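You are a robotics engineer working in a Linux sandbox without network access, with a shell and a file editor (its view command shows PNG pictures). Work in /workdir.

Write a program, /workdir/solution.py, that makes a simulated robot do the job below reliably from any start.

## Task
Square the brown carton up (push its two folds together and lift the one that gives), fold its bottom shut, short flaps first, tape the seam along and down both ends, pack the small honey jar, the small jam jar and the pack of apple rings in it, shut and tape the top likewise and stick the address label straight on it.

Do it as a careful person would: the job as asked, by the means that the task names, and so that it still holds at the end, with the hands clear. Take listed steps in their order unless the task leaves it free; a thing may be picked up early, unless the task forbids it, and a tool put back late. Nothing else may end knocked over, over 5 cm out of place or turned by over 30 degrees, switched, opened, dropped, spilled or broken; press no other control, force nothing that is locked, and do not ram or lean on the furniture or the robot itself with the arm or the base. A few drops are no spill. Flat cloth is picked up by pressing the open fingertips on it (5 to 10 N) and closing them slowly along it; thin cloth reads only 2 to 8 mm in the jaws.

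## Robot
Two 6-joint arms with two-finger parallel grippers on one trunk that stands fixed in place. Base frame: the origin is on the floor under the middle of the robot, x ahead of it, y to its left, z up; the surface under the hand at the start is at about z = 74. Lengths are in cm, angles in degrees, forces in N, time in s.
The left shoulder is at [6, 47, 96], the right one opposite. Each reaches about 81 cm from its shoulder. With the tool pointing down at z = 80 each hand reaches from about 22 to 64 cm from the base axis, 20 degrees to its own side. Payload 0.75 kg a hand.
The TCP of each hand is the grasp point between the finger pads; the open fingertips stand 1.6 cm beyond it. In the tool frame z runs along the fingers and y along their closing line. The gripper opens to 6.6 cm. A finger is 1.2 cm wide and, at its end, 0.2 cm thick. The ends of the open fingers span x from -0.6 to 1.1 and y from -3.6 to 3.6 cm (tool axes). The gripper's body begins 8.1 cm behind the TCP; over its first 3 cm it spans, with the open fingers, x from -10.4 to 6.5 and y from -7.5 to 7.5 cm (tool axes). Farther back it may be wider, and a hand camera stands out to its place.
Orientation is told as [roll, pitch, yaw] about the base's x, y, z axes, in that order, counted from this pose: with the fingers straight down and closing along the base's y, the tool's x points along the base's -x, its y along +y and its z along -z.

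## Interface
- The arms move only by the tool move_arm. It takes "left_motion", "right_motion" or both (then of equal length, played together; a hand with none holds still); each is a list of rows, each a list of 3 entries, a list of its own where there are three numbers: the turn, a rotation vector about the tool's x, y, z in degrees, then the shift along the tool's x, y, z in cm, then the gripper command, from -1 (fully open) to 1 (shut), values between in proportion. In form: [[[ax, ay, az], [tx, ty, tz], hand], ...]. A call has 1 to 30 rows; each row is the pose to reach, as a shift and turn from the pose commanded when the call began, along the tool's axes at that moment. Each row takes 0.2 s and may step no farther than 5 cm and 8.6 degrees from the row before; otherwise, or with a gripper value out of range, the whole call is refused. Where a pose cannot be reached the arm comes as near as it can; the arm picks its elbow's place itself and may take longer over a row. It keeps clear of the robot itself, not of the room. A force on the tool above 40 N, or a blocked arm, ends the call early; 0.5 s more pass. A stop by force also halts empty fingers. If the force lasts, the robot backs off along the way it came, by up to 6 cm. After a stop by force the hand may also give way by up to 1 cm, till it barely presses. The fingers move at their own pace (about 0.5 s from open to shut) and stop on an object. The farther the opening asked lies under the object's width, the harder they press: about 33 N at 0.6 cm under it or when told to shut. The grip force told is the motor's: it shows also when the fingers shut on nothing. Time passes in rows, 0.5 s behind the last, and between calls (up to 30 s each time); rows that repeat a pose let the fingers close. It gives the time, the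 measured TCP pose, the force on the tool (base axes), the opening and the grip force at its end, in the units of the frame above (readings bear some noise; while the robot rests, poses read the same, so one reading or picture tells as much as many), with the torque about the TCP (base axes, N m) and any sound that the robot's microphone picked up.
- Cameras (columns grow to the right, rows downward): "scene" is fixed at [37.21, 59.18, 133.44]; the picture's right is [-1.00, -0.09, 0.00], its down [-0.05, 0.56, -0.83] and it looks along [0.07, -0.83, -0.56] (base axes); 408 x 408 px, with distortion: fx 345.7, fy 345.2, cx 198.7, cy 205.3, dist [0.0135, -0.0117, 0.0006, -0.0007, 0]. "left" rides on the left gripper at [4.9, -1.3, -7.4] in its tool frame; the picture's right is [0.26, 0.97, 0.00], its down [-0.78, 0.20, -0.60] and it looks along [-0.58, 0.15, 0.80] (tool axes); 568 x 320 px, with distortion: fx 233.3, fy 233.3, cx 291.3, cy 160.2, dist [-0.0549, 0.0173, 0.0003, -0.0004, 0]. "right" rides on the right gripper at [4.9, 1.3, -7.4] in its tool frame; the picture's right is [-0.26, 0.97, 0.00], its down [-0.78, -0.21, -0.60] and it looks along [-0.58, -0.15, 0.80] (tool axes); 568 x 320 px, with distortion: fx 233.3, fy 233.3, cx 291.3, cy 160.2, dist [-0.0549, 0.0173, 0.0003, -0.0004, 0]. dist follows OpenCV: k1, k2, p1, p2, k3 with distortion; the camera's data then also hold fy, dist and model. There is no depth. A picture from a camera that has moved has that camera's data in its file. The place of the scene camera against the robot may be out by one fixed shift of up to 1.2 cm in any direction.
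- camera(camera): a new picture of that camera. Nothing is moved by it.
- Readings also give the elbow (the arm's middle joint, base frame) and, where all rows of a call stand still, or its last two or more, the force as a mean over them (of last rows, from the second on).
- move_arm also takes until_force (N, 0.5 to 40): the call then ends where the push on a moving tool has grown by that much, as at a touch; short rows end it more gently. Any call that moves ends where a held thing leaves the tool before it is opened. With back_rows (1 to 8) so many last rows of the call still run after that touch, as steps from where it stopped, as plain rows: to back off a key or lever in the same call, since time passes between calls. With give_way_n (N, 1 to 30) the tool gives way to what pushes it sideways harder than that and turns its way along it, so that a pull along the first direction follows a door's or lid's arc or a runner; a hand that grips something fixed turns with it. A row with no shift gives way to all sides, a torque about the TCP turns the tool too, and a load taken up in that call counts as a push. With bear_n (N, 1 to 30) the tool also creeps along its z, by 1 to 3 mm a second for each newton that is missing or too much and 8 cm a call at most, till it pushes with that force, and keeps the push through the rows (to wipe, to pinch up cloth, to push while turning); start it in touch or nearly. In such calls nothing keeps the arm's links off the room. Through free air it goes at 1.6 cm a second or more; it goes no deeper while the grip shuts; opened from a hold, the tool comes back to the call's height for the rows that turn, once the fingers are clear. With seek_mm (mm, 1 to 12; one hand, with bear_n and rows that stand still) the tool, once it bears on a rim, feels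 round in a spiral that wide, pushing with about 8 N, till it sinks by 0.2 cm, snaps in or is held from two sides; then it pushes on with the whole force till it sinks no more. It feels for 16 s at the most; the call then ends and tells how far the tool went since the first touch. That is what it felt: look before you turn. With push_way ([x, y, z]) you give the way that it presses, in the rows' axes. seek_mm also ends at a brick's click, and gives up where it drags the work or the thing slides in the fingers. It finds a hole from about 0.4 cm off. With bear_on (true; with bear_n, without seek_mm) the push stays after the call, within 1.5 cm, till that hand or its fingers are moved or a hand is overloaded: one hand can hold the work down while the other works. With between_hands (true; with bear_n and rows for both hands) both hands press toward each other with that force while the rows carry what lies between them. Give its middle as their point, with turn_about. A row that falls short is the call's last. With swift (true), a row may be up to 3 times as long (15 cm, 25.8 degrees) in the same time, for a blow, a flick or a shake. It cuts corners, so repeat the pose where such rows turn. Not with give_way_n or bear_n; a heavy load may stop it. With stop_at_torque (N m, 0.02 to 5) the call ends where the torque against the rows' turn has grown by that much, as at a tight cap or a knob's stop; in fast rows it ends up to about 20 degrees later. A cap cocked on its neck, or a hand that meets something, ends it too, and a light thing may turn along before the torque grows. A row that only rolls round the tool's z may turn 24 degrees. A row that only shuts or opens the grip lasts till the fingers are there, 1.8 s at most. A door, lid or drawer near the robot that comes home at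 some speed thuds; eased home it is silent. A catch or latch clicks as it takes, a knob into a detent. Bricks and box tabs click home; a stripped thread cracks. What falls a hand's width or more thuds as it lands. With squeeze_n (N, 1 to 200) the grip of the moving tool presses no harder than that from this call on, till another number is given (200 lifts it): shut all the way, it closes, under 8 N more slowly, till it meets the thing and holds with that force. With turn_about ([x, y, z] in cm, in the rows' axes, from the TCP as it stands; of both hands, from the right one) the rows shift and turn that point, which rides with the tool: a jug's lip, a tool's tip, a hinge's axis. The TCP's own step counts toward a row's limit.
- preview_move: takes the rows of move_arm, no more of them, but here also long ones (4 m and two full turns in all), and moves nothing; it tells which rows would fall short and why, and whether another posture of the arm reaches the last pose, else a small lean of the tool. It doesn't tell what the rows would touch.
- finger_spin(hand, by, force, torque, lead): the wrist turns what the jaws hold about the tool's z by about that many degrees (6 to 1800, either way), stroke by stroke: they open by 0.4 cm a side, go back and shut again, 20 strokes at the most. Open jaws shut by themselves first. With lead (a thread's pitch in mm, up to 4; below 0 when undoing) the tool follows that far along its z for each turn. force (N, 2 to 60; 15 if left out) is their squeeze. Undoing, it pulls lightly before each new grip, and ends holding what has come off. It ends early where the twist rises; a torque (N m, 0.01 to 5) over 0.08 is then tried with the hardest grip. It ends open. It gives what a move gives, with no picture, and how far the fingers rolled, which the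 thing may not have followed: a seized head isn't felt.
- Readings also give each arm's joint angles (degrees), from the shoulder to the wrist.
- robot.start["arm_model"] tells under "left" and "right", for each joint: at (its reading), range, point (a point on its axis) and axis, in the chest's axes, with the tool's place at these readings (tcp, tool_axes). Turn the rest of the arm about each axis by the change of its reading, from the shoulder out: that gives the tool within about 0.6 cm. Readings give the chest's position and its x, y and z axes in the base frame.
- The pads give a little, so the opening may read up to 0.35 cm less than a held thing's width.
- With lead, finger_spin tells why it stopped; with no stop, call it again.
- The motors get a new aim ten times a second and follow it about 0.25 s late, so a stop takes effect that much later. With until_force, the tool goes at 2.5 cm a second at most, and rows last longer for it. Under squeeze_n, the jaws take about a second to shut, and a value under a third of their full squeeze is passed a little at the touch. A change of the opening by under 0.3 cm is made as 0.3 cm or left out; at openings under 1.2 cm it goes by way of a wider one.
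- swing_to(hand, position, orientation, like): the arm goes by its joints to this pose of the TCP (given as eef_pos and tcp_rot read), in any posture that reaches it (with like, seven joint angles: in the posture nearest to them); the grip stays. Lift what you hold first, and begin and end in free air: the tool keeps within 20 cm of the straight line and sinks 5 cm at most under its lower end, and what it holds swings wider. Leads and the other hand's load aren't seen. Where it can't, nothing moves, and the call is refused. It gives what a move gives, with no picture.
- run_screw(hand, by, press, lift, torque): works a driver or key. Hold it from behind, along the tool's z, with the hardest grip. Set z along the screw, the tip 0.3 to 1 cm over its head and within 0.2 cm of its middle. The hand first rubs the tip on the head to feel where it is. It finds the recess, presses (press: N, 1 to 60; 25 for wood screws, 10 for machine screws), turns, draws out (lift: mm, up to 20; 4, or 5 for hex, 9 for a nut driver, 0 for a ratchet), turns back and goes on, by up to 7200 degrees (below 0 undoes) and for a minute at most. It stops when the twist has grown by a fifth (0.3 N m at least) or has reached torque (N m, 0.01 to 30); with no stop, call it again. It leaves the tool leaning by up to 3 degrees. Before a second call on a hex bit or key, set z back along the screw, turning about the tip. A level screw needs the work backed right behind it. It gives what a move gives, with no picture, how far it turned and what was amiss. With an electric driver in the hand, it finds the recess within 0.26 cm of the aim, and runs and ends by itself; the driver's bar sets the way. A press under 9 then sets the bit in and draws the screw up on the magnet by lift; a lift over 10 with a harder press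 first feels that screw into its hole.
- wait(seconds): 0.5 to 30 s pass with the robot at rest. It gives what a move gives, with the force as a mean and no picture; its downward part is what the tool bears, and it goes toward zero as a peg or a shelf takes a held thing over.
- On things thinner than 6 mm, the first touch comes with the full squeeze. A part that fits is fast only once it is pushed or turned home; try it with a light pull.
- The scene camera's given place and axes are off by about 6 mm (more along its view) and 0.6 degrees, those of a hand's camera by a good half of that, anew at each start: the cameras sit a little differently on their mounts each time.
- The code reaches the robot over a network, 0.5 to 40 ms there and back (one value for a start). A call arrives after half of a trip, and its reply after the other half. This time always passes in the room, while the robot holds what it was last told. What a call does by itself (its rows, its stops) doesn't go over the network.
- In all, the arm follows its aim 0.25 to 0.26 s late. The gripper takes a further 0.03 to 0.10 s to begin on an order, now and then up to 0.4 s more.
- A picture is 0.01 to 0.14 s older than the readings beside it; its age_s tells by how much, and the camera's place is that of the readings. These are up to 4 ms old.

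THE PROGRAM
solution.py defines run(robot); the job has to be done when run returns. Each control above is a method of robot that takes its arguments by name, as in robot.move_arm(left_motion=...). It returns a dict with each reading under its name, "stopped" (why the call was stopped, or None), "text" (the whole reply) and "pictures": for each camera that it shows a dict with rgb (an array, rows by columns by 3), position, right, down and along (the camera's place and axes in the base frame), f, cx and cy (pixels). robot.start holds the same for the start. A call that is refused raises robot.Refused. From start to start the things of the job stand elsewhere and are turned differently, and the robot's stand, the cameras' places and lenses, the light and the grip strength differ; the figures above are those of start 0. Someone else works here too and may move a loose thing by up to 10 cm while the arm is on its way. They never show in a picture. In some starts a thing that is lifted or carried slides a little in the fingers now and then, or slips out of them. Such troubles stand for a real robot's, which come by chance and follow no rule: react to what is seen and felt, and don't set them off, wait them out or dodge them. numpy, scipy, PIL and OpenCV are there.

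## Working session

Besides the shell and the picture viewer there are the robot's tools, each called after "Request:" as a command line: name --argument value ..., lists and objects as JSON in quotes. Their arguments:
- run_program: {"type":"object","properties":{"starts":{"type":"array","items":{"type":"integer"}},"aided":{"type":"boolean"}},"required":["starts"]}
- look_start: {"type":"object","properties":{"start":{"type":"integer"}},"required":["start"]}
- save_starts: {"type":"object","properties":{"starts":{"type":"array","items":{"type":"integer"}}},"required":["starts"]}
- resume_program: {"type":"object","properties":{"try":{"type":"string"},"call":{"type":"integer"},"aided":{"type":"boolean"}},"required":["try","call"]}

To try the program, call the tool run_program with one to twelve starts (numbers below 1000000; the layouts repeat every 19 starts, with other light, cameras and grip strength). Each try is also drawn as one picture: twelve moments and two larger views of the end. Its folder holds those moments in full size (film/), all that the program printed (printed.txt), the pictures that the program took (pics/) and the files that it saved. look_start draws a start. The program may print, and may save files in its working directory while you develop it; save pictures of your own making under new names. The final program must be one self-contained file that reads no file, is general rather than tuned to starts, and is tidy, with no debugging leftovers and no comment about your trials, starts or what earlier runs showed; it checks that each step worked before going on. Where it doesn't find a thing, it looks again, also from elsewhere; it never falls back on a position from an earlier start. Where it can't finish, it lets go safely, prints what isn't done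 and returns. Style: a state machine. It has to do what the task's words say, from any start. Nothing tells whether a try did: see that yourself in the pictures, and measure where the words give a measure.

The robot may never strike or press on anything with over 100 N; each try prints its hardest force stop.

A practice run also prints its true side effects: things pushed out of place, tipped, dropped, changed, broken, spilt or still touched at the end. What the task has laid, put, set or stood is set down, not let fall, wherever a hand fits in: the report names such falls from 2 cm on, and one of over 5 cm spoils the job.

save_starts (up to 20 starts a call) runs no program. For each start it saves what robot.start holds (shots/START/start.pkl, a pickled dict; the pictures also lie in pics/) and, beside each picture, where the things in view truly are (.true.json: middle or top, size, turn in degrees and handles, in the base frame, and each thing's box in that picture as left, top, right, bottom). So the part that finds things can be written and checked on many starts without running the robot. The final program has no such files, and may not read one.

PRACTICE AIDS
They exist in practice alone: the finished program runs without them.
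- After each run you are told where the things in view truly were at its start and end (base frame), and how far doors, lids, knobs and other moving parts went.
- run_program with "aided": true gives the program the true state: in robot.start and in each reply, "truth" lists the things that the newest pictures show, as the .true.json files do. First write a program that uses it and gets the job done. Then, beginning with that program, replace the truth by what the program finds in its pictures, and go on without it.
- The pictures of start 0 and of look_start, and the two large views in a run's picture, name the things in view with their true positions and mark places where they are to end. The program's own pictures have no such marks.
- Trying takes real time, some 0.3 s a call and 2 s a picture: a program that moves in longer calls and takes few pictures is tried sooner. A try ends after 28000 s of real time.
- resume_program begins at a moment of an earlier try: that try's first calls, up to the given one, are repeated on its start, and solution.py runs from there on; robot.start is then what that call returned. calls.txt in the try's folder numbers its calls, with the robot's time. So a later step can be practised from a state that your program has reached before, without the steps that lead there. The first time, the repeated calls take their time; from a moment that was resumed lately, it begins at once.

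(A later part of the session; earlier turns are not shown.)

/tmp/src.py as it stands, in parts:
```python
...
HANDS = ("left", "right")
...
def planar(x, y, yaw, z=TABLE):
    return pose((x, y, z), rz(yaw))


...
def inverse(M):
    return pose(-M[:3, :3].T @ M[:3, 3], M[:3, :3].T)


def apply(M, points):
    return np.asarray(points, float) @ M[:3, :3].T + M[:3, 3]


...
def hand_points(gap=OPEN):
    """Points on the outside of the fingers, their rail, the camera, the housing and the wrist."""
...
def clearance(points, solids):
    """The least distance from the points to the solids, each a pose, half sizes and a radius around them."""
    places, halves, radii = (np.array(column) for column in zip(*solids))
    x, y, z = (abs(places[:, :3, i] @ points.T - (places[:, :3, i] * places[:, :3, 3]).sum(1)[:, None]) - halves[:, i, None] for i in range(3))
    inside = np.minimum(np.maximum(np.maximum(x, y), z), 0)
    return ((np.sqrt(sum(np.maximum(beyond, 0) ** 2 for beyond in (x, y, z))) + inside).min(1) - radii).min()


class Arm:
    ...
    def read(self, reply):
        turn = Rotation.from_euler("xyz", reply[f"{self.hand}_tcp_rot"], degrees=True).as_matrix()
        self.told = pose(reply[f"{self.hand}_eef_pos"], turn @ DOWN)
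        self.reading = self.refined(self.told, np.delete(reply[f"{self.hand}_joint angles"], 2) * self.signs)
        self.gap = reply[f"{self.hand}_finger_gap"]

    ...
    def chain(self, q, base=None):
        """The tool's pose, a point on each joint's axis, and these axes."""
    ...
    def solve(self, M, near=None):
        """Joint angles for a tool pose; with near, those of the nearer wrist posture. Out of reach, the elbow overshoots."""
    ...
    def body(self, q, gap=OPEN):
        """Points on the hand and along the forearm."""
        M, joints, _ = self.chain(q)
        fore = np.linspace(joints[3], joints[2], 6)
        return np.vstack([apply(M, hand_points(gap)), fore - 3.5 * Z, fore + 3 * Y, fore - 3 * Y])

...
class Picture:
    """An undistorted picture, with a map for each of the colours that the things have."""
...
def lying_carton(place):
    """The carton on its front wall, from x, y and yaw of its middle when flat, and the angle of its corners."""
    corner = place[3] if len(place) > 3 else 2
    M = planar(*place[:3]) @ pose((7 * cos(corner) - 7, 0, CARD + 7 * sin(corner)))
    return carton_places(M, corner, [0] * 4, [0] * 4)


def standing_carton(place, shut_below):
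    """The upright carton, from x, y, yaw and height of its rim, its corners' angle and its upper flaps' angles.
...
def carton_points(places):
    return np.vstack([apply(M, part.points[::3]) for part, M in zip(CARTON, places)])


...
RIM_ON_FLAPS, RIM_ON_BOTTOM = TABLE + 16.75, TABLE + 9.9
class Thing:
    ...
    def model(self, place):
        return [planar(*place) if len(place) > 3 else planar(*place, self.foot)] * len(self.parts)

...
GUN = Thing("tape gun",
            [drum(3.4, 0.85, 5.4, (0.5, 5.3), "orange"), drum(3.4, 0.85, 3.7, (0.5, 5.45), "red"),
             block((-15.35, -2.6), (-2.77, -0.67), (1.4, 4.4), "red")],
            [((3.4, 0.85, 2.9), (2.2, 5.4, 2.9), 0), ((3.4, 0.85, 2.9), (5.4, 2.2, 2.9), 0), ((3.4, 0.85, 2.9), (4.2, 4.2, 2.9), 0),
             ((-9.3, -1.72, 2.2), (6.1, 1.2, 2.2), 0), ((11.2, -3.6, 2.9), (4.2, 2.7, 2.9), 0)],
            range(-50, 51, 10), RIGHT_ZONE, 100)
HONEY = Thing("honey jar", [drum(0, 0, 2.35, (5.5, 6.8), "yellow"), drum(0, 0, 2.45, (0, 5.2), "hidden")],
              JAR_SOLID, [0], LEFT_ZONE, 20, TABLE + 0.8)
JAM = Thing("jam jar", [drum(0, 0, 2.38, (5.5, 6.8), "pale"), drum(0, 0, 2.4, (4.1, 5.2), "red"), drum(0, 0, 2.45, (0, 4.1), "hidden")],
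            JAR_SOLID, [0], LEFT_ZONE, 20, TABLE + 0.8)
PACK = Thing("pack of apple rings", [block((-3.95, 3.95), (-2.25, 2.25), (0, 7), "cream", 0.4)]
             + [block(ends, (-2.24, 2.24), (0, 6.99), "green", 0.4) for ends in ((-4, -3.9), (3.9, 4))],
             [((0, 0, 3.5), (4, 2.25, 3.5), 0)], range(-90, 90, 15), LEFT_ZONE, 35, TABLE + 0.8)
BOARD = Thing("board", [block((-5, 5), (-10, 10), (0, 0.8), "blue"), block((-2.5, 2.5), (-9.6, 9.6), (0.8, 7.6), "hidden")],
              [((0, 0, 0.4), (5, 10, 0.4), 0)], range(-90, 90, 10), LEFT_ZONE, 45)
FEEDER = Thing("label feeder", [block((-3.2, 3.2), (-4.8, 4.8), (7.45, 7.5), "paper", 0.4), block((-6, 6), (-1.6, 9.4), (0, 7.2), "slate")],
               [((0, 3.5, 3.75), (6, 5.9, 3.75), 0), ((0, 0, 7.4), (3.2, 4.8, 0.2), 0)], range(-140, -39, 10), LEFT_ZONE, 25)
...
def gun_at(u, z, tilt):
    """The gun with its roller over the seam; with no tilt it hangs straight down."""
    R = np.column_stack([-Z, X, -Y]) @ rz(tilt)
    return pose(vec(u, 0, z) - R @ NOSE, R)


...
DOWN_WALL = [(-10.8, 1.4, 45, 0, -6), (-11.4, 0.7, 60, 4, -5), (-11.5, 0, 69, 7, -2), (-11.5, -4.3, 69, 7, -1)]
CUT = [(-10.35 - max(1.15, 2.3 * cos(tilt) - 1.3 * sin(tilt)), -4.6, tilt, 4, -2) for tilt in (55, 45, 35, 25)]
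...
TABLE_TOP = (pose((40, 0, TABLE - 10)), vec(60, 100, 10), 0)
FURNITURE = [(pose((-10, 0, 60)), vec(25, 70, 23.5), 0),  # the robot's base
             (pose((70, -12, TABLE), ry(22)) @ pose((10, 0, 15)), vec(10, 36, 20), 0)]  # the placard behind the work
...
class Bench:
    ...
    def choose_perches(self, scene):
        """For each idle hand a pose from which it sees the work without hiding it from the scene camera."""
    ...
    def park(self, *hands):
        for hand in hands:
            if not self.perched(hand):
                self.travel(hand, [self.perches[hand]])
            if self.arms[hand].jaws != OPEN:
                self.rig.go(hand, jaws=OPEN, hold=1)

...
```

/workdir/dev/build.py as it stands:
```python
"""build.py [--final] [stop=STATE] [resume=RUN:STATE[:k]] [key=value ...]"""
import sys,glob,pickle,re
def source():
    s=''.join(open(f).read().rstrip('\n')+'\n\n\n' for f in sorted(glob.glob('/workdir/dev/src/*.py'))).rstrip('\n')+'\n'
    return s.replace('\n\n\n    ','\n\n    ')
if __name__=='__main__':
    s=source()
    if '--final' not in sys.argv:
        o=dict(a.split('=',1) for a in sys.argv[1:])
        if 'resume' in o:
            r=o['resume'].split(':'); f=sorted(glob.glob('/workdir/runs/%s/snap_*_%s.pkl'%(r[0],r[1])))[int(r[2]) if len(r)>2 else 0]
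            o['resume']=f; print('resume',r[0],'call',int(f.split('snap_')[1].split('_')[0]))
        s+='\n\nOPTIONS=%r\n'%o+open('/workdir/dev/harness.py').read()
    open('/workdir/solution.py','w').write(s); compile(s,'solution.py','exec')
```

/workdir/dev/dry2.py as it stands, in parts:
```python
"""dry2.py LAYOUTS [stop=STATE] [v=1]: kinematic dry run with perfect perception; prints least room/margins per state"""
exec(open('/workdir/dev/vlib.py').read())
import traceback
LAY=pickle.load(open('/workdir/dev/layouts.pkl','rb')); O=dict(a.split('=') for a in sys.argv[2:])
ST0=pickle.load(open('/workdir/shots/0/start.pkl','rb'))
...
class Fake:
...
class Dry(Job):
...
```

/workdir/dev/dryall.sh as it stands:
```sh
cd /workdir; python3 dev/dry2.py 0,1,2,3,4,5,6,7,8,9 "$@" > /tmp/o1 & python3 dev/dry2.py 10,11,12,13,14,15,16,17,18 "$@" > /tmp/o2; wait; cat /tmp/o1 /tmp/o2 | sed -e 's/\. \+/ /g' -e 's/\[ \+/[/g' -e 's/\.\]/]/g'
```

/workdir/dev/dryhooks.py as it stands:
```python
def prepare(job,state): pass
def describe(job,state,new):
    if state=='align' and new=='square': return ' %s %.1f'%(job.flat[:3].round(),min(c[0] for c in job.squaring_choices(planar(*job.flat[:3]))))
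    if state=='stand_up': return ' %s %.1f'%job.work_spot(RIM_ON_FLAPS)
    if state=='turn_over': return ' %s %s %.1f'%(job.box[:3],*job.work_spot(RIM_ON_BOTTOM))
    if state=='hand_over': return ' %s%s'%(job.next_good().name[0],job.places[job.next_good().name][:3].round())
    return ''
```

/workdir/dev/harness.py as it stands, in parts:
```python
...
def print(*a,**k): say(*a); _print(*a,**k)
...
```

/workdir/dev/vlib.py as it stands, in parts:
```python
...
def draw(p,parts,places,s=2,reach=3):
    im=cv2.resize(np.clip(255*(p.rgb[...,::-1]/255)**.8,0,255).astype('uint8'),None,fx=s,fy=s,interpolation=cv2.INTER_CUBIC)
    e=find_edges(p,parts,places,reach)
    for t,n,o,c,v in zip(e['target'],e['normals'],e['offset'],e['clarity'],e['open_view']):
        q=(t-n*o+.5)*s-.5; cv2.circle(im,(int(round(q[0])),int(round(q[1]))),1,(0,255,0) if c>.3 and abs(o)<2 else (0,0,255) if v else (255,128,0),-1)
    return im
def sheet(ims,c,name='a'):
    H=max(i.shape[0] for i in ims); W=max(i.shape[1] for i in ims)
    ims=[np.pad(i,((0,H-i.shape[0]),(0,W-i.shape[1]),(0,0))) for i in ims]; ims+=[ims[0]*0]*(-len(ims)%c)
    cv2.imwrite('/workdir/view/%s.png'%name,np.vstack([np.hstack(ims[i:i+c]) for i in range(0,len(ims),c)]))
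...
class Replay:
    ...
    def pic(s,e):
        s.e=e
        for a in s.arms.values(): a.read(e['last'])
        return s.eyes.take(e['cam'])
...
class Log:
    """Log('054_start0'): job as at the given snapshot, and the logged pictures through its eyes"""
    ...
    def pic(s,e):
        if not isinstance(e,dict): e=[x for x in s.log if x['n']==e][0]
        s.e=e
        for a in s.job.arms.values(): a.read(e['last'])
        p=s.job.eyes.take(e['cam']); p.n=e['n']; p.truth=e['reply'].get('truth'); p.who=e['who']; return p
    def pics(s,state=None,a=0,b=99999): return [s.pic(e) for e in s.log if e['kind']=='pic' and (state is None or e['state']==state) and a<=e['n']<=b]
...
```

View /workdir/view/a.png

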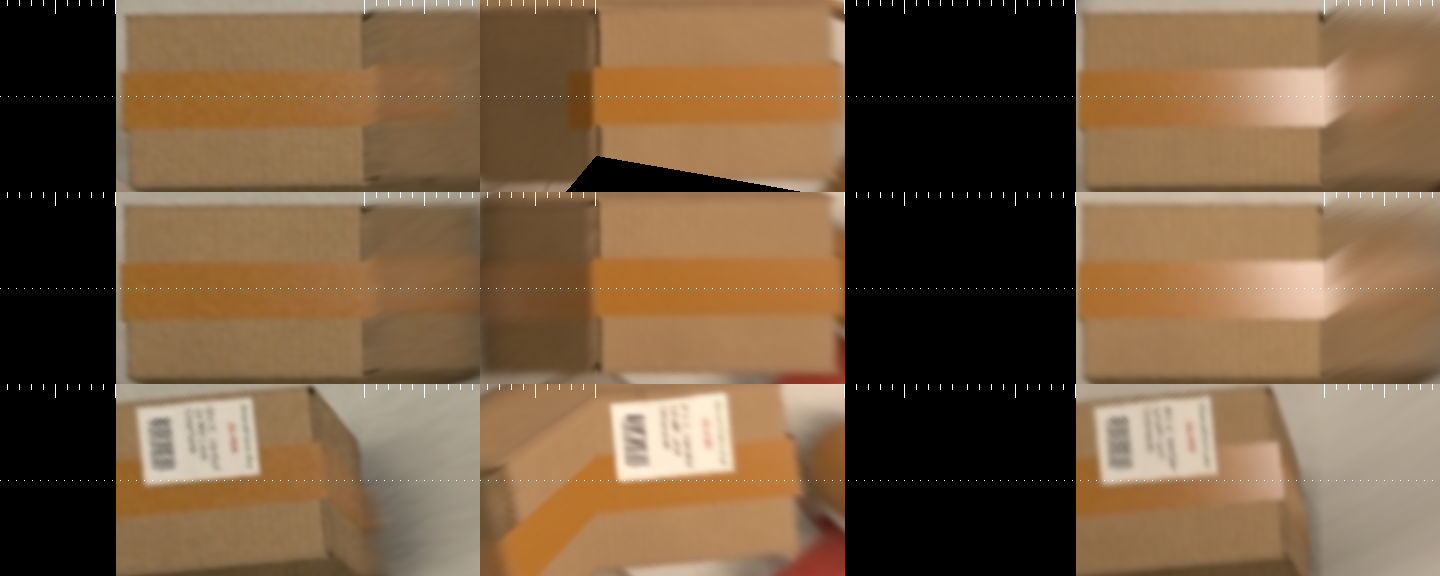

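```bash
cd /workdir; time bash dev/dryall.sh 2>&1 | cut -c1-700
```

```text
0 align [51 -18 -72] 1.9 | stand_up [39 -17 -50] 2.0 | turn_over [40 -18 -130] [39 -17 -50] 1.2 | hand_over h[36 1 0] | hand_over j[34 1 0] | hand_over p[30 -0 -90] | tape [roomr 0.0@1525] n=358
1 align [42 -20 -48] 1.6 | stand_up [39 -17 -50] 2.0 | turn_over [41 -19 -130] [39 -17 -50] 1.2 | hand_over j[32 4 0] | FAIL hand_over Trouble('there is no room to hand the pack of apple rings over') [1672] n=200
2 align [44 -24 -48] 1.9 | stand_up [39 -17 -50] 2.0 | turn_over [40 -26 -115] [39 -17 -50] 1.2 | FAIL hand_over Trouble('there is no room to hand the honey jar over') [1672] n=162
3 align [51 -12 -66] 1.5 | stand_up [39 -17 -50] 2.0 | turn_over [39 -17 -125] [39 -17 -50] 1.2 | hand_over h[32 1 0] | hand_over j[34 1 0] | hand_over p[34 2 -70] | tape [roomr 0.0@1525] n=356
4 align [42 -10 -48] 0.7 | square [q5l 9.0@1343] | stand_up [39 -16 -50] 2.0 | turn_over [36 -21 -135] [39 -17 -50] 1.2 | hand_over h[32 1 0] | hand_over j[34 1 0] | hand_over p[34 2 -70] | tape [roomr 0.0@1525] n=359
5 align [42 -22 -84] 2.0 | stand_up [39 -17 -50] 2.0 | turn_over [39 -19 -125] [39 -17 -50] 1.2 | hand_over h[32 1 0] | hand_over j[34 1 0] | hand_over p[34 2 -70] | tape [roomr 0.0@1525] n=363
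6 align [50 -14 -72] 1.9 | stand_up [39 -17 -50] 2.0 | turn_over [41 -16 -130] [39 -17 -50] 1.2 | hand_over h[36 1 0] | hand_over j[34 1 0] | hand_over p[32 2 -10] | tape [roomr 0.0@1525] n=356
7 align [44 -22 -48] 1.8 | stand_up [39 -17 -50] 2.0 | turn_over [40 -20 -125] [39 -17 -50] 1.2 | hand_over h[36 1 0] | hand_over j[34 1 0] | hand_over p[31 -0 -10] | tape [roomr 0.0@1525] n=357
8 align [44 -22 -90] 1.5 | stand_up [39 -17 -50] 2.0 | turn_over [41 -18 -135] [39 -17 -50] 1.2 | hand_over h[31 1 0] | hand_over j[31 -0 0] | hand_over p[31 1 -70] | tape [roomr 0.0@1525] n=359
9 align [42 -26 -48] 1.6 | stand_up [39 -17 -50] 2.0 | turn_over [42 -26 -110] [39 -17 -50] 1.2 [jumpl 11.1@1577] | FAIL hand_over Trouble('there is no room to hand the honey jar over') [1672] n=162
10 align [51 -10 -78] 0.1 | square [rooml -0.5@1343, roomr -0.6@1333] | stand_up [39 -17 -50] 2.0 | turn_over [38 -16 -135] [39 -17 -50] 1.2 | hand_over h[36 1 0] | hand_over j[34 1 0] | hand_over p[32 2 -30] | tape [roomr 0.0@1525] n=356
11 align [44 -8 -102] 0.9 | stand_up [39 -17 -50] 2.0 | turn_over [39 -17 -125] [39 -17 -50] 1.2 | hand_over h[32 1 0] | hand_over j[34 1 0] | hand_over p[34 2 -70] | tape [roomr 0.0@1525] n=361
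12 align [44 -23 -48] 1.8 | stand_up [39 -17 -50] 2.0 | turn_over [38 -17 -125] [39 -17 -50] 1.2 | hand_over h[32 1 0] | hand_over j[34 1 0] | hand_over p[34 2 -70] | tape [roomr 0.0@1525] n=356
13 align [43 -15 -107] 0.7 | stand_up [39 -17 -50] 2.0 | turn_over [38 -17 -125] [39 -17 -50] 1.2 | hand_over h[32 1 0] | hand_over j[34 1 0] | hand_over p[34 2 -70] | tape [roomr 0.0@1525] n=351
14 align [42 -18 -48] 1.7 | stand_up [39 -17 -50] 2.0 | turn_over [39 -18 -125] [39 -17 -50] 1.2 | hand_over h[32 1 0] | hand_over j[34 1 0] | hand_over p[34 2 -30] | tape [roomr 0.0@1525] n=354
15 align [44 -14 -48] 0.9 | stand_up [39 -17 -50] 2.0 | turn_over [37 -19 -125] [39 -17 -50] 1.2 | hand_over h[32 1 0] | hand_over j[34 1 0] | hand_over p[34 2 -70] | tape [roomr 0.0@1525] n=357
16 align [40 -26 -48] 0.6 | square [roomr -0.2@1333] | stand_up [38 -20 -46] 2.0 | turn_over [44 -23 -125] [38 -19 -46] 1.2 | hand_over h[43 -0 0] | hand_over p[34 1 -30] | tape [roomr 0.1@1525] n=348
17 align [44 -24 -48] 1.8 | square [roomr 0.4@1333] | stand_up [39 -17 -50] 2.0 | turn_over [38 -18 -125] [39 -17 -50] 1.2 | hand_over h[32 1 0] | hand_over j[34 1 0] | hand_over p[34 2 -70] | tape [roomr 0.0@1525] n=357
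18 align [51 -11 -72] 1.8 | stand_up [39 -17 -50] 2.0 | turn_over [39 -17 -125] [39 -17 -50] 1.2 | hand_over h[32 1 0] | hand_over j[34 1 0] | hand_over p[34 2 -70] | tape [roomr 0.0@1525] n=355
real	1m12.966s
user	2m21.311s
sys	0m0.230s
```

```bash
cd /workdir; cat > dev/laydraw.py <<'E'
exec(open('/workdir/dev/vlib.py').read())
LAY=pickle.load(open('/workdir/dev/layouts.pkl','rb'))
def top(st,extra=(),k=4.2):
    im=np.full((int(62*k),int(100*k),3),235,'uint8')
    def P(p): p=np.array(p)[...,:2]; return np.stack([(38-p[...,1])*k,(78-p[...,0])*k],-1).round().astype(np.int32)
    for x in range(20,80,10): cv2.line(im,tuple(P((x,38))),tuple(P((x,-62))),(205,205,205))
    for y in range(-60,40,10): cv2.line(im,tuple(P((16,y))),tuple(P((78,y))),(160,160,160) if y==0 else (205,205,205))
    def hull(pts,c,f=True):
        h=cv2.convexHull(P(pts)); (cv2.fillConvexPoly(im,h,c) if f else cv2.polylines(im,[h],True,c))
    hull(carton_points(lying_carton(LAY[st]['flat'])),(140,180,210))
    for th,c in((BOARD,(255,150,60)),(FEEDER,(90,90,90)),(GUN,(60,60,255)),(HONEY,(0,210,255)),(JAM,(160,60,200)),(PACK,(60,180,60))):
        for part,M in zip(th.parts,th.model(LAY[st]['places'][th.name])):
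            if part.colour!='hidden': hull(apply(M,part.points),c)
    hull(carton_points(standing_carton((39,-17,-50,90,90,0,0,0,0),1)),(0,0,0),False)
    for e in extra: hull(e,(255,0,255),False)
    cv2.putText(im,str(st),(4,18),0,.6,(0,0,0),2); im[:,-1]=0; im[-1]=0
    return im
if __name__=='__main__': sheet([top(int(s)) for s in sys.argv[1].split(',')],3)
E
python3 dev/laydraw.py 1,2,9,10,4,16,11,13,15
```

```text
(no output)
```

View /workdir/view/a.png

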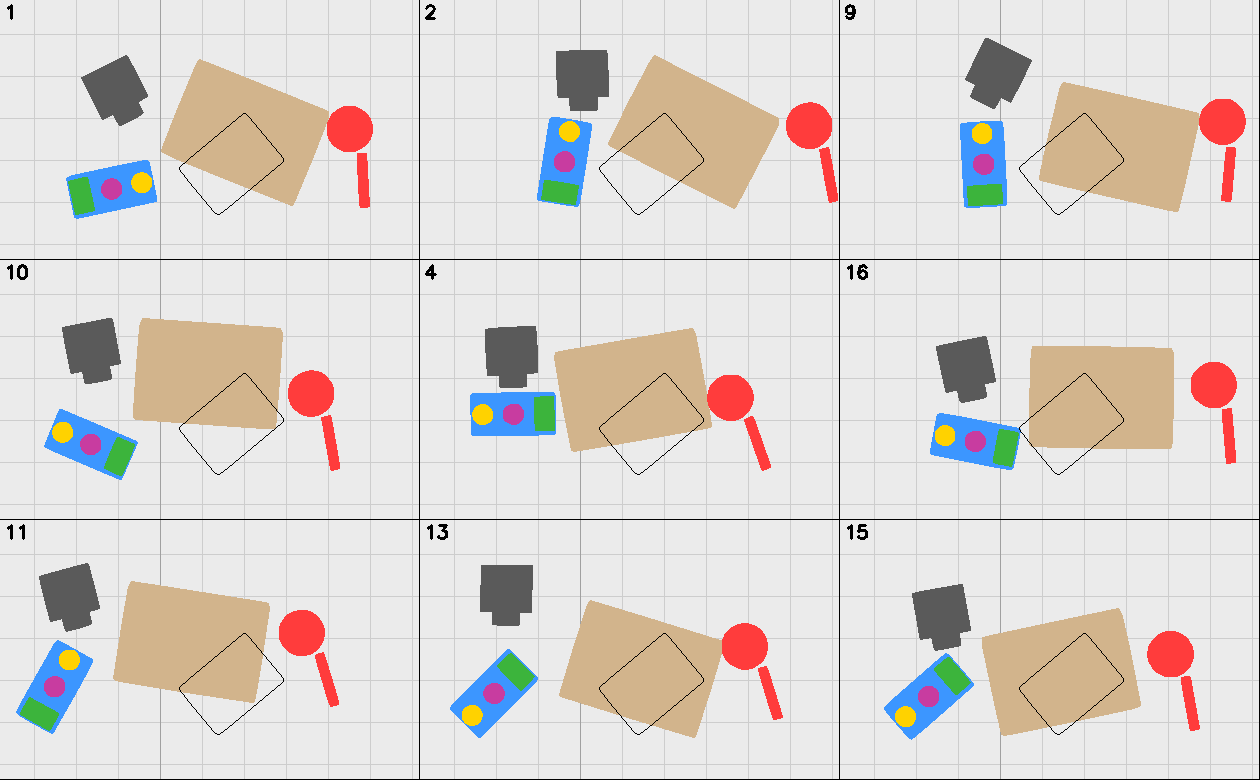

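```bash
cd /workdir; cat dev/gunlog.py; python3 dev/gunlog.py 065_start18 300 326 0; python3 dev/gunlog.py 065_start18 581 603 1
```

```text
"""gunlog.py RUN a b: believed roller (u,w,z,tilt) vs truth where known"""
exec(open('/workdir/dev/vlib.py').read()); exec(open('/workdir/dev/report.py').read())
lg=Log(sys.argv[1],'tape',int(sys.argv[4]) if len(sys.argv)>4 else 0); job=lg.job; a,b=int(sys.argv[2]),int(sys.argv[3]); F=planar(*job.box[:4])
def st(G):
    R=np.column_stack([-Z,X,-Y]).T@G[:3,:3]; return f1(apply(G,NOSE))+' t%.0f'%heading(R[:,0])
for i,e in enumerate(lg.log):
    if a<=e['n']<=b and e['kind']!='pic':
        job.arms['right'].read(e['last']); M=job.arms['right'].tool; nx=e if 'tool' in e else lg.log[min(i+1,len(lg.log)-1)]
        s='%d %s goal%s is%s F%s g%.2f'%(e['n'],e['who'][:2][-1],st(inverse(F)@nx['goal']['right']@job.gun_held),st(inverse(F)@M@job.gun_held),f0(F[:3,:3].T@e['last']['right_force']),e['last']['right_finger_gap'])
        job.arms['left'].read(e['last']); s+=' L'+f1(apply(inverse(F)@job.arms['left'].tool,Z*TIP))
        print(s)
300 step:1243 goal(17.0 -0.0 8.0) t0 is(17.0 -0.2 7.9) t-0 F(-3 -9 -12) g2.18 L(-6.3 -0.2 0.6)
301 tape:1510 goal(15.0 -0.0 3.0) t-40 is(15.1 -0.3 2.6) t-40 F(-9 -8 -8) g2.18 L(-6.3 -0.2 0.6)
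303 tape:1511 goal(15.0 -0.0 3.0) t-40 is(15.1 -0.2 2.7) t-40 F(-9 -7 -7) g2.18 L(-6.3 -0.2 0.6)
305 tape:1512 goal(12.9 0.2 -3.2) t-61 is(12.9 -0.1 -3.6) t-61 F(-10 -7 -3) g2.18 L(-6.3 -0.1 0.6)
306 tape:1513 goal(11.4 0.2 -3.2) t-61 is(11.1 -0.0 -4.1) t-62 F(12 5 -7) g2.18 L(-6.3 -0.1 0.6)
307 tape:1515 goal(11.4 0.2 0.3) t-67 is(10.8 0.1 0.6) t-70 F(2 1 -8) g2.18 L(-6.3 -0.1 0.6)
308 tape:1517 goal(11.2 0.2 1.1) t-64 is(10.2 0.2 1.2) t-67 F(12 8 -7) g2.18 L(-6.3 -0.1 0.6)
309 tape:1517 goal(11.2 0.2 1.8) t-64 is(10.3 -0.0 1.8) t-66 F(-0 1 -9) g2.18 L(-6.3 -0.1 0.6)
310 tape:1517 goal(11.2 0.2 2.5) t-64 is(10.4 0.1 2.5) t-66 F(7 6 -7) g2.18 L(-6.3 -0.1 0.6)
311 tape:1517 goal(11.2 0.2 3.2) t-64 is(10.4 -0.1 3.2) t-66 F(1 1 -10) g2.18 L(-6.3 -0.1 0.6)
312 tape:1520 goal(9.0 0.2 1.4) t-22 is(8.8 -0.1 0.9) t-23 F(10 8 3) g2.18 L(-6.3 -0.1 0.6)
313 tape:1520 goal(2.1 0.2 1.3) t-9 is(1.5 -0.5 0.7) t-10 F(5 8 6) g2.18 L(-6.3 -0.1 0.6)
314 step:1243 goal(2.1 0.2 1.3) t-9 is(1.5 -0.5 0.7) t-10 F(2 7 5) g2.18 L(-6.1 0.1 3.2)
315 step:1243 goal(2.1 0.2 1.3) t-9 is(1.4 -0.5 0.7) t-10 F(2 6 3) g2.18 L(-1.9 5.6 0.8)
316 step:1243 goal(2.1 0.2 1.3) t-9 is(1.5 -0.5 0.7) t-10 F(3 5 4) g2.18 L(-2.0 5.3 0.7)
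317 tape:1524 goal(-5.9 0.2 0.9) t11 is(-6.1 0.1 0.8) t10 F(4 -5 1) g2.18 L(-2.0 5.2 0.7)
318 tape:1524 goal(-9.1 0.2 1.4) t26 is(-9.3 -0.2 0.8) t25 F(6 -6 -3) g2.18 L(-2.0 5.2 0.7)
319 tape:1525 goal(-11.2 0.2 0.8) t61 is(-11.0 -0.4 -0.6) t60 F(11 -8 -5) g2.18 L(-2.0 5.2 0.7)
320 tape:1525 goal(-11.3 0.2 -4.2) t70 is(-10.7 -0.2 -4.7) t70 F(-6 1 -1) g2.21 L(-2.0 5.2 0.7)
321 tape:1526 goal(-11.6 0.2 -4.7) t27 is(-11.4 -0.1 -5.2) t28 F(-12 7 -0) g2.21 L(-1.9 5.2 0.7)
322 tape:1526 goal(-11.7 0.2 -4.7) t26 is(-11.5 -0.1 -5.2) t26 F(-11 7 0) g2.21 L(-1.9 5.2 0.7)
323 tape:1527 goal(-15.8 0.2 7.8) t1 is(-16.1 0.1 7.4) t1 F(-2 2 -9) g2.18 L(-2.0 5.2 0.7)
324 step:1243 goal(-15.8 0.2 7.8) t1 is(-16.1 0.2 7.6) t0 F(-2 3 -7) g2.18 L(-7.9 11.7 10.6)
325 park:1103 goal(-15.8 0.2 7.8) t1 is(-16.1 0.2 7.7) t0 F(-1 3 -6) g2.18 L(-15.4 17.0 9.4)
326 park:1103 goal(-15.8 0.2 7.8) t1 is(-16.2 0.2 7.7) t0 F(-3 3 -5) g2.18 L(-24.3 19.8 11.9)
581 step:1243 goal(17.0 -0.0 8.0) t-0 is(16.9 -0.1 7.9) t0 F(-5 -9 -8) g2.18 L(-6.5 0.1 0.5)
582 tape:1510 goal(15.0 -0.0 3.0) t-40 is(15.2 -0.3 2.6) t-40 F(-9 -8 -5) g2.18 L(-6.5 0.1 0.5)
584 tape:1511 goal(15.0 -0.0 3.0) t-40 is(15.2 -0.2 2.6) t-40 F(-9 -7 -5) g2.18 L(-6.5 0.1 0.5)
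586 tape:1512 goal(12.9 0.1 -2.8) t-63 is(13.0 -0.2 -3.2) t-63 F(-12 -8 -2) g2.18 L(-6.5 0.1 0.5)
587 tape:1513 goal(11.4 0.1 -2.8) t-63 is(11.0 -0.2 -3.7) t-63 F(17 8 -10) g2.18 L(-6.5 0.1 0.5)
588 tape:1515 goal(11.4 0.1 0.7) t-69 is(10.6 -0.1 1.0) t-72 F(13 8 -9) g2.18 L(-6.5 0.1 0.5)
589 tape:1517 goal(11.2 0.1 1.5) t-66 is(10.1 -0.1 1.6) t-68 F(12 8 -8) g2.18 L(-6.5 0.1 0.5)
590 tape:1520 goal(9.1 0.1 1.7) t-29 is(8.3 -0.2 1.2) t-30 F(5 4 -4) g2.18 L(-6.5 0.0 0.5)
591 tape:1520 goal(1.8 0.1 1.5) t-11 is(1.2 -0.7 0.9) t-11 F(3 7 4) g2.18 L(-6.5 0.1 0.5)
592 step:1243 goal(1.8 0.1 1.5) t-11 is(1.2 -0.6 0.9) t-11 F(4 7 3) g2.18 L(-6.4 0.3 2.9)
593 step:1243 goal(1.8 0.1 1.5) t-11 is(1.1 -0.7 0.9) t-11 F(3 5 2) g2.18 L(-2.1 5.6 0.7)
594 step:1243 goal(1.8 0.1 1.5) t-11 is(1.1 -0.7 0.9) t-11 F(4 5 2) g2.18 L(-2.1 5.7 0.6)
595 tape:1524 goal(-6.3 0.1 1.0) t9 is(-6.4 -0.2 0.9) t9 F(4 -6 3) g2.18 L(-2.1 5.7 0.6)
596 tape:1524 goal(-9.5 0.1 1.4) t24 is(-9.7 -0.4 0.9) t24 F(5 -6 -2) g2.18 L(-2.1 5.7 0.6)
597 tape:1525 goal(-11.5 0.1 0.5) t59 is(-11.3 -0.7 -0.9) t58 F(8 -8 -3) g2.18 L(-2.1 5.7 0.6)
598 tape:1525 goal(-11.6 0.1 -4.5) t68 is(-11.2 -0.4 -4.9) t69 F(-5 -1 1) g2.18 L(-2.1 5.7 0.6)
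599 tape:1526 goal(-12.0 0.1 -4.7) t26 is(-11.8 -0.3 -5.2) t26 F(-11 6 -2) g2.21 L(-2.1 5.7 0.6)
600 tape:1526 goal(-12.1 0.1 -4.7) t24 is(-11.9 -0.3 -5.1) t25 F(-11 7 -2) g2.21 L(-2.1 5.7 0.6)
601 tape:1527 goal(-16.2 0.1 8.0) t-1 is(-16.3 -0.1 7.7) t-1 F(-1 2 -9) g2.21 L(-2.1 5.7 0.6)
602 step:1243 goal(-16.2 0.1 8.0) t-1 is(-16.3 -0.1 7.9) t-1 F(-1 3 -8) g2.21 L(-8.0 11.6 10.5)
603 park:1103 goal(-16.2 0.1 8.0) t-1 is(-16.3 -0.0 8.0) t-1 F(-2 2 -6) g2.18 L(-22.8 21.1 18.6)
```

```bash
cd /workdir; grep -n "maps\[" dev/src/*.py | cut -c1-170; cat dev/calls.py; cat > /tmp/t.py <<'E'
import sys; sys.argv=['x','0']
src=open('/workdir/dev/dry2.py').read().split("for st in (range")[0]; exec(src)
def setup(st):
    global f
    f=Fake(); job=f.job=Dry(f); f.state='park'; job.choose_perches(Picture('scene',ST0['pictures']['scene'])); job.park(*HANDS)
    job.places={k:np.array(v) for k,v in LAY[st]['places'].items()}; job.bottom_shut=True; job.box=np.r_[39,-17,-50,RIM_ON_BOTTOM,90,0,0,0,0]; return job
job=setup(0); F=planar(*job.box[:4]); a=job.arms['right']
for s in DOWN_WALL+CUT:
    M=F@gun_at(*s[:3])@inverse(job.gun_held); q=a.solve(M); P=a.body(q,2.3); print(s[:3],q,[round(clearance(P,[x]),1) for x in FURNITURE+[TABLE_TOP]],round(clearance(apply(M,hand_points(2.3)),FURNITURE),1),a.chain(q)[1][3])
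E
python3 /tmp/t.py
```

```text
dev/src/c_vision.py:61:        maps["paper"] = maps["pale"]
dev/src/c_vision.py:158:    dark = picture.sample(picture.maps["dark"], lines)
dev/src/c_vision.py:164:    own = picture.sample(picture.maps[colour], lines)
dev/src/c_vision.py:167:        light = picture.sample(np.maximum(picture.maps["pale"], picture.maps[colour]), lines)
dev/src/c_vision.py:243:    dark, scores, weights = picture.sample(picture.maps["dark"], pixels), [], []
dev/src/c_vision.py:247:        value = picture.sample(picture.maps[colour], pixels) * seen
"""calls.py RUN_startS a b [hands]: per call: goal tip, miss, force, load"""
exec(open('/workdir/dev/vlib.py').read()); exec(open('/workdir/dev/report.py').read())
lg=Log(sys.argv[1]); job=lg.job; a,b=int(sys.argv[2]),int(sys.argv[3]); hands=[h for h in HANDS if h[0] in (sys.argv[4] if len(sys.argv)>4 else 'lr')]
for i,e in enumerate(lg.log):
    if a<=e['n']<=b and e['kind']!='pic':
        s='%d %s %s'%(e['n'],e['kind'][:4],e['who'][0] if e['who'] else '')
        nx=e if 'tool' in e else lg.log[min(i+1,len(lg.log)-1)]
        for h in hands:
            job.arms[h].read(e['last']); M=job.arms[h].tool; G=nx['goal'][h]; t=apply(M,(0,0,TIP))
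            s+=' | %s %s miss%s F%s ff%s g%.1f'%(h[0],f1(t),f1(t-apply(G,(0,0,TIP))),f0(e['last'][h+'_force']),f0(nx['load'][h][:3]),e['last'][h+'_finger_gap'])
        print(s)
(-10.8, 1.4, 45) [ 87.24  27.75  75.11 -54.88  84.61  41.79] [np.float64(16.5), np.float64(50.6), np.float64(25.4)] 16.5 [  8.34   1.43 113.11]
(-11.4, 0.7, 60) [ 92.31  43.51  62.27 -63.04  95.24  38.23] [np.float64(10.0), np.float64(51.8), np.float64(19.5)] 10.0 [  3.83   6.8  105.5 ]
(-11.5, 0, 69) [ 94.18  53.54  54.12 -68.15 100.48  34.73] [np.float64(5.5), np.float64(51.6), np.float64(15.0)] 5.5 [ 1.9   9.1  99.94]
(-11.5, -4.3, 69) [ 94.18  57.57  54.82 -67.41  98.7   39.17] [np.float64(1.2), np.float64(50.0), np.float64(10.7)] 1.2 [ 1.9   9.1  95.64]
(-11.5, -4.6, 55) [ 91.08  42.5   69.85 -60.25  88.33  46.43] [np.float64(6.7), np.float64(49.6), np.float64(16.2)] 6.7 [  5.01   5.39 102.68]
(-11.5, -4.6, 45) [ 87.79  32.4   79.18 -55.73  80.07  49.33] [np.float64(10.5), np.float64(48.8), np.float64(19.4)] 10.5 [  7.89   1.96 107.11]
(-11.5, -4.6, 35) [ 83.39  23.06  87.61 -51.04  71.04  50.42] [np.float64(13.8), np.float64(47.5), np.float64(21.2)] 13.8 [ 11.22  -2.   110.68]
(np.float64(-11.885104169921386), -4.6, 25) [ 78.07  15.11  94.58 -45.34  61.68  49.41] [np.float64(16.5), np.float64(46.1), np.float64(22.4)] 16.5 [ 14.65  -6.09 113.3 ]
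```

```bash
cd /workdir; cat > /tmp/t.py <<'E'
exec(open('/workdir/dev/vlib.py').read())
ims=[]
lg=Log('055_start2','align',0); job=lg.job
P=[p for p in lg.pics('take_stock')][-5:]
print(job.places[FEEDER.name],lg.tr['address label']['centre'],lg.tr['address label']['yaw'],job.dev_T[:3,3])
for p in P[1:]: ims.append(draw(p,FEEDER.parts,FEEDER.model(job.places[FEEDER.name]),1))
lg=Log('065_start18','done'); job=lg.job
for n in (647,653): p=lg.pic(n); ims.append(draw(p,FEEDER.parts,FEEDER.model(job.places[FEEDER.name]),1))
sheet(ims,2)
E
python3 /tmp/t.py
```

```text
[ 53.57  -0.86 -87.07  74.12] [56.6, -0.7, 81.5] -88.0 [-0.27 -0.02  0.  ]
```

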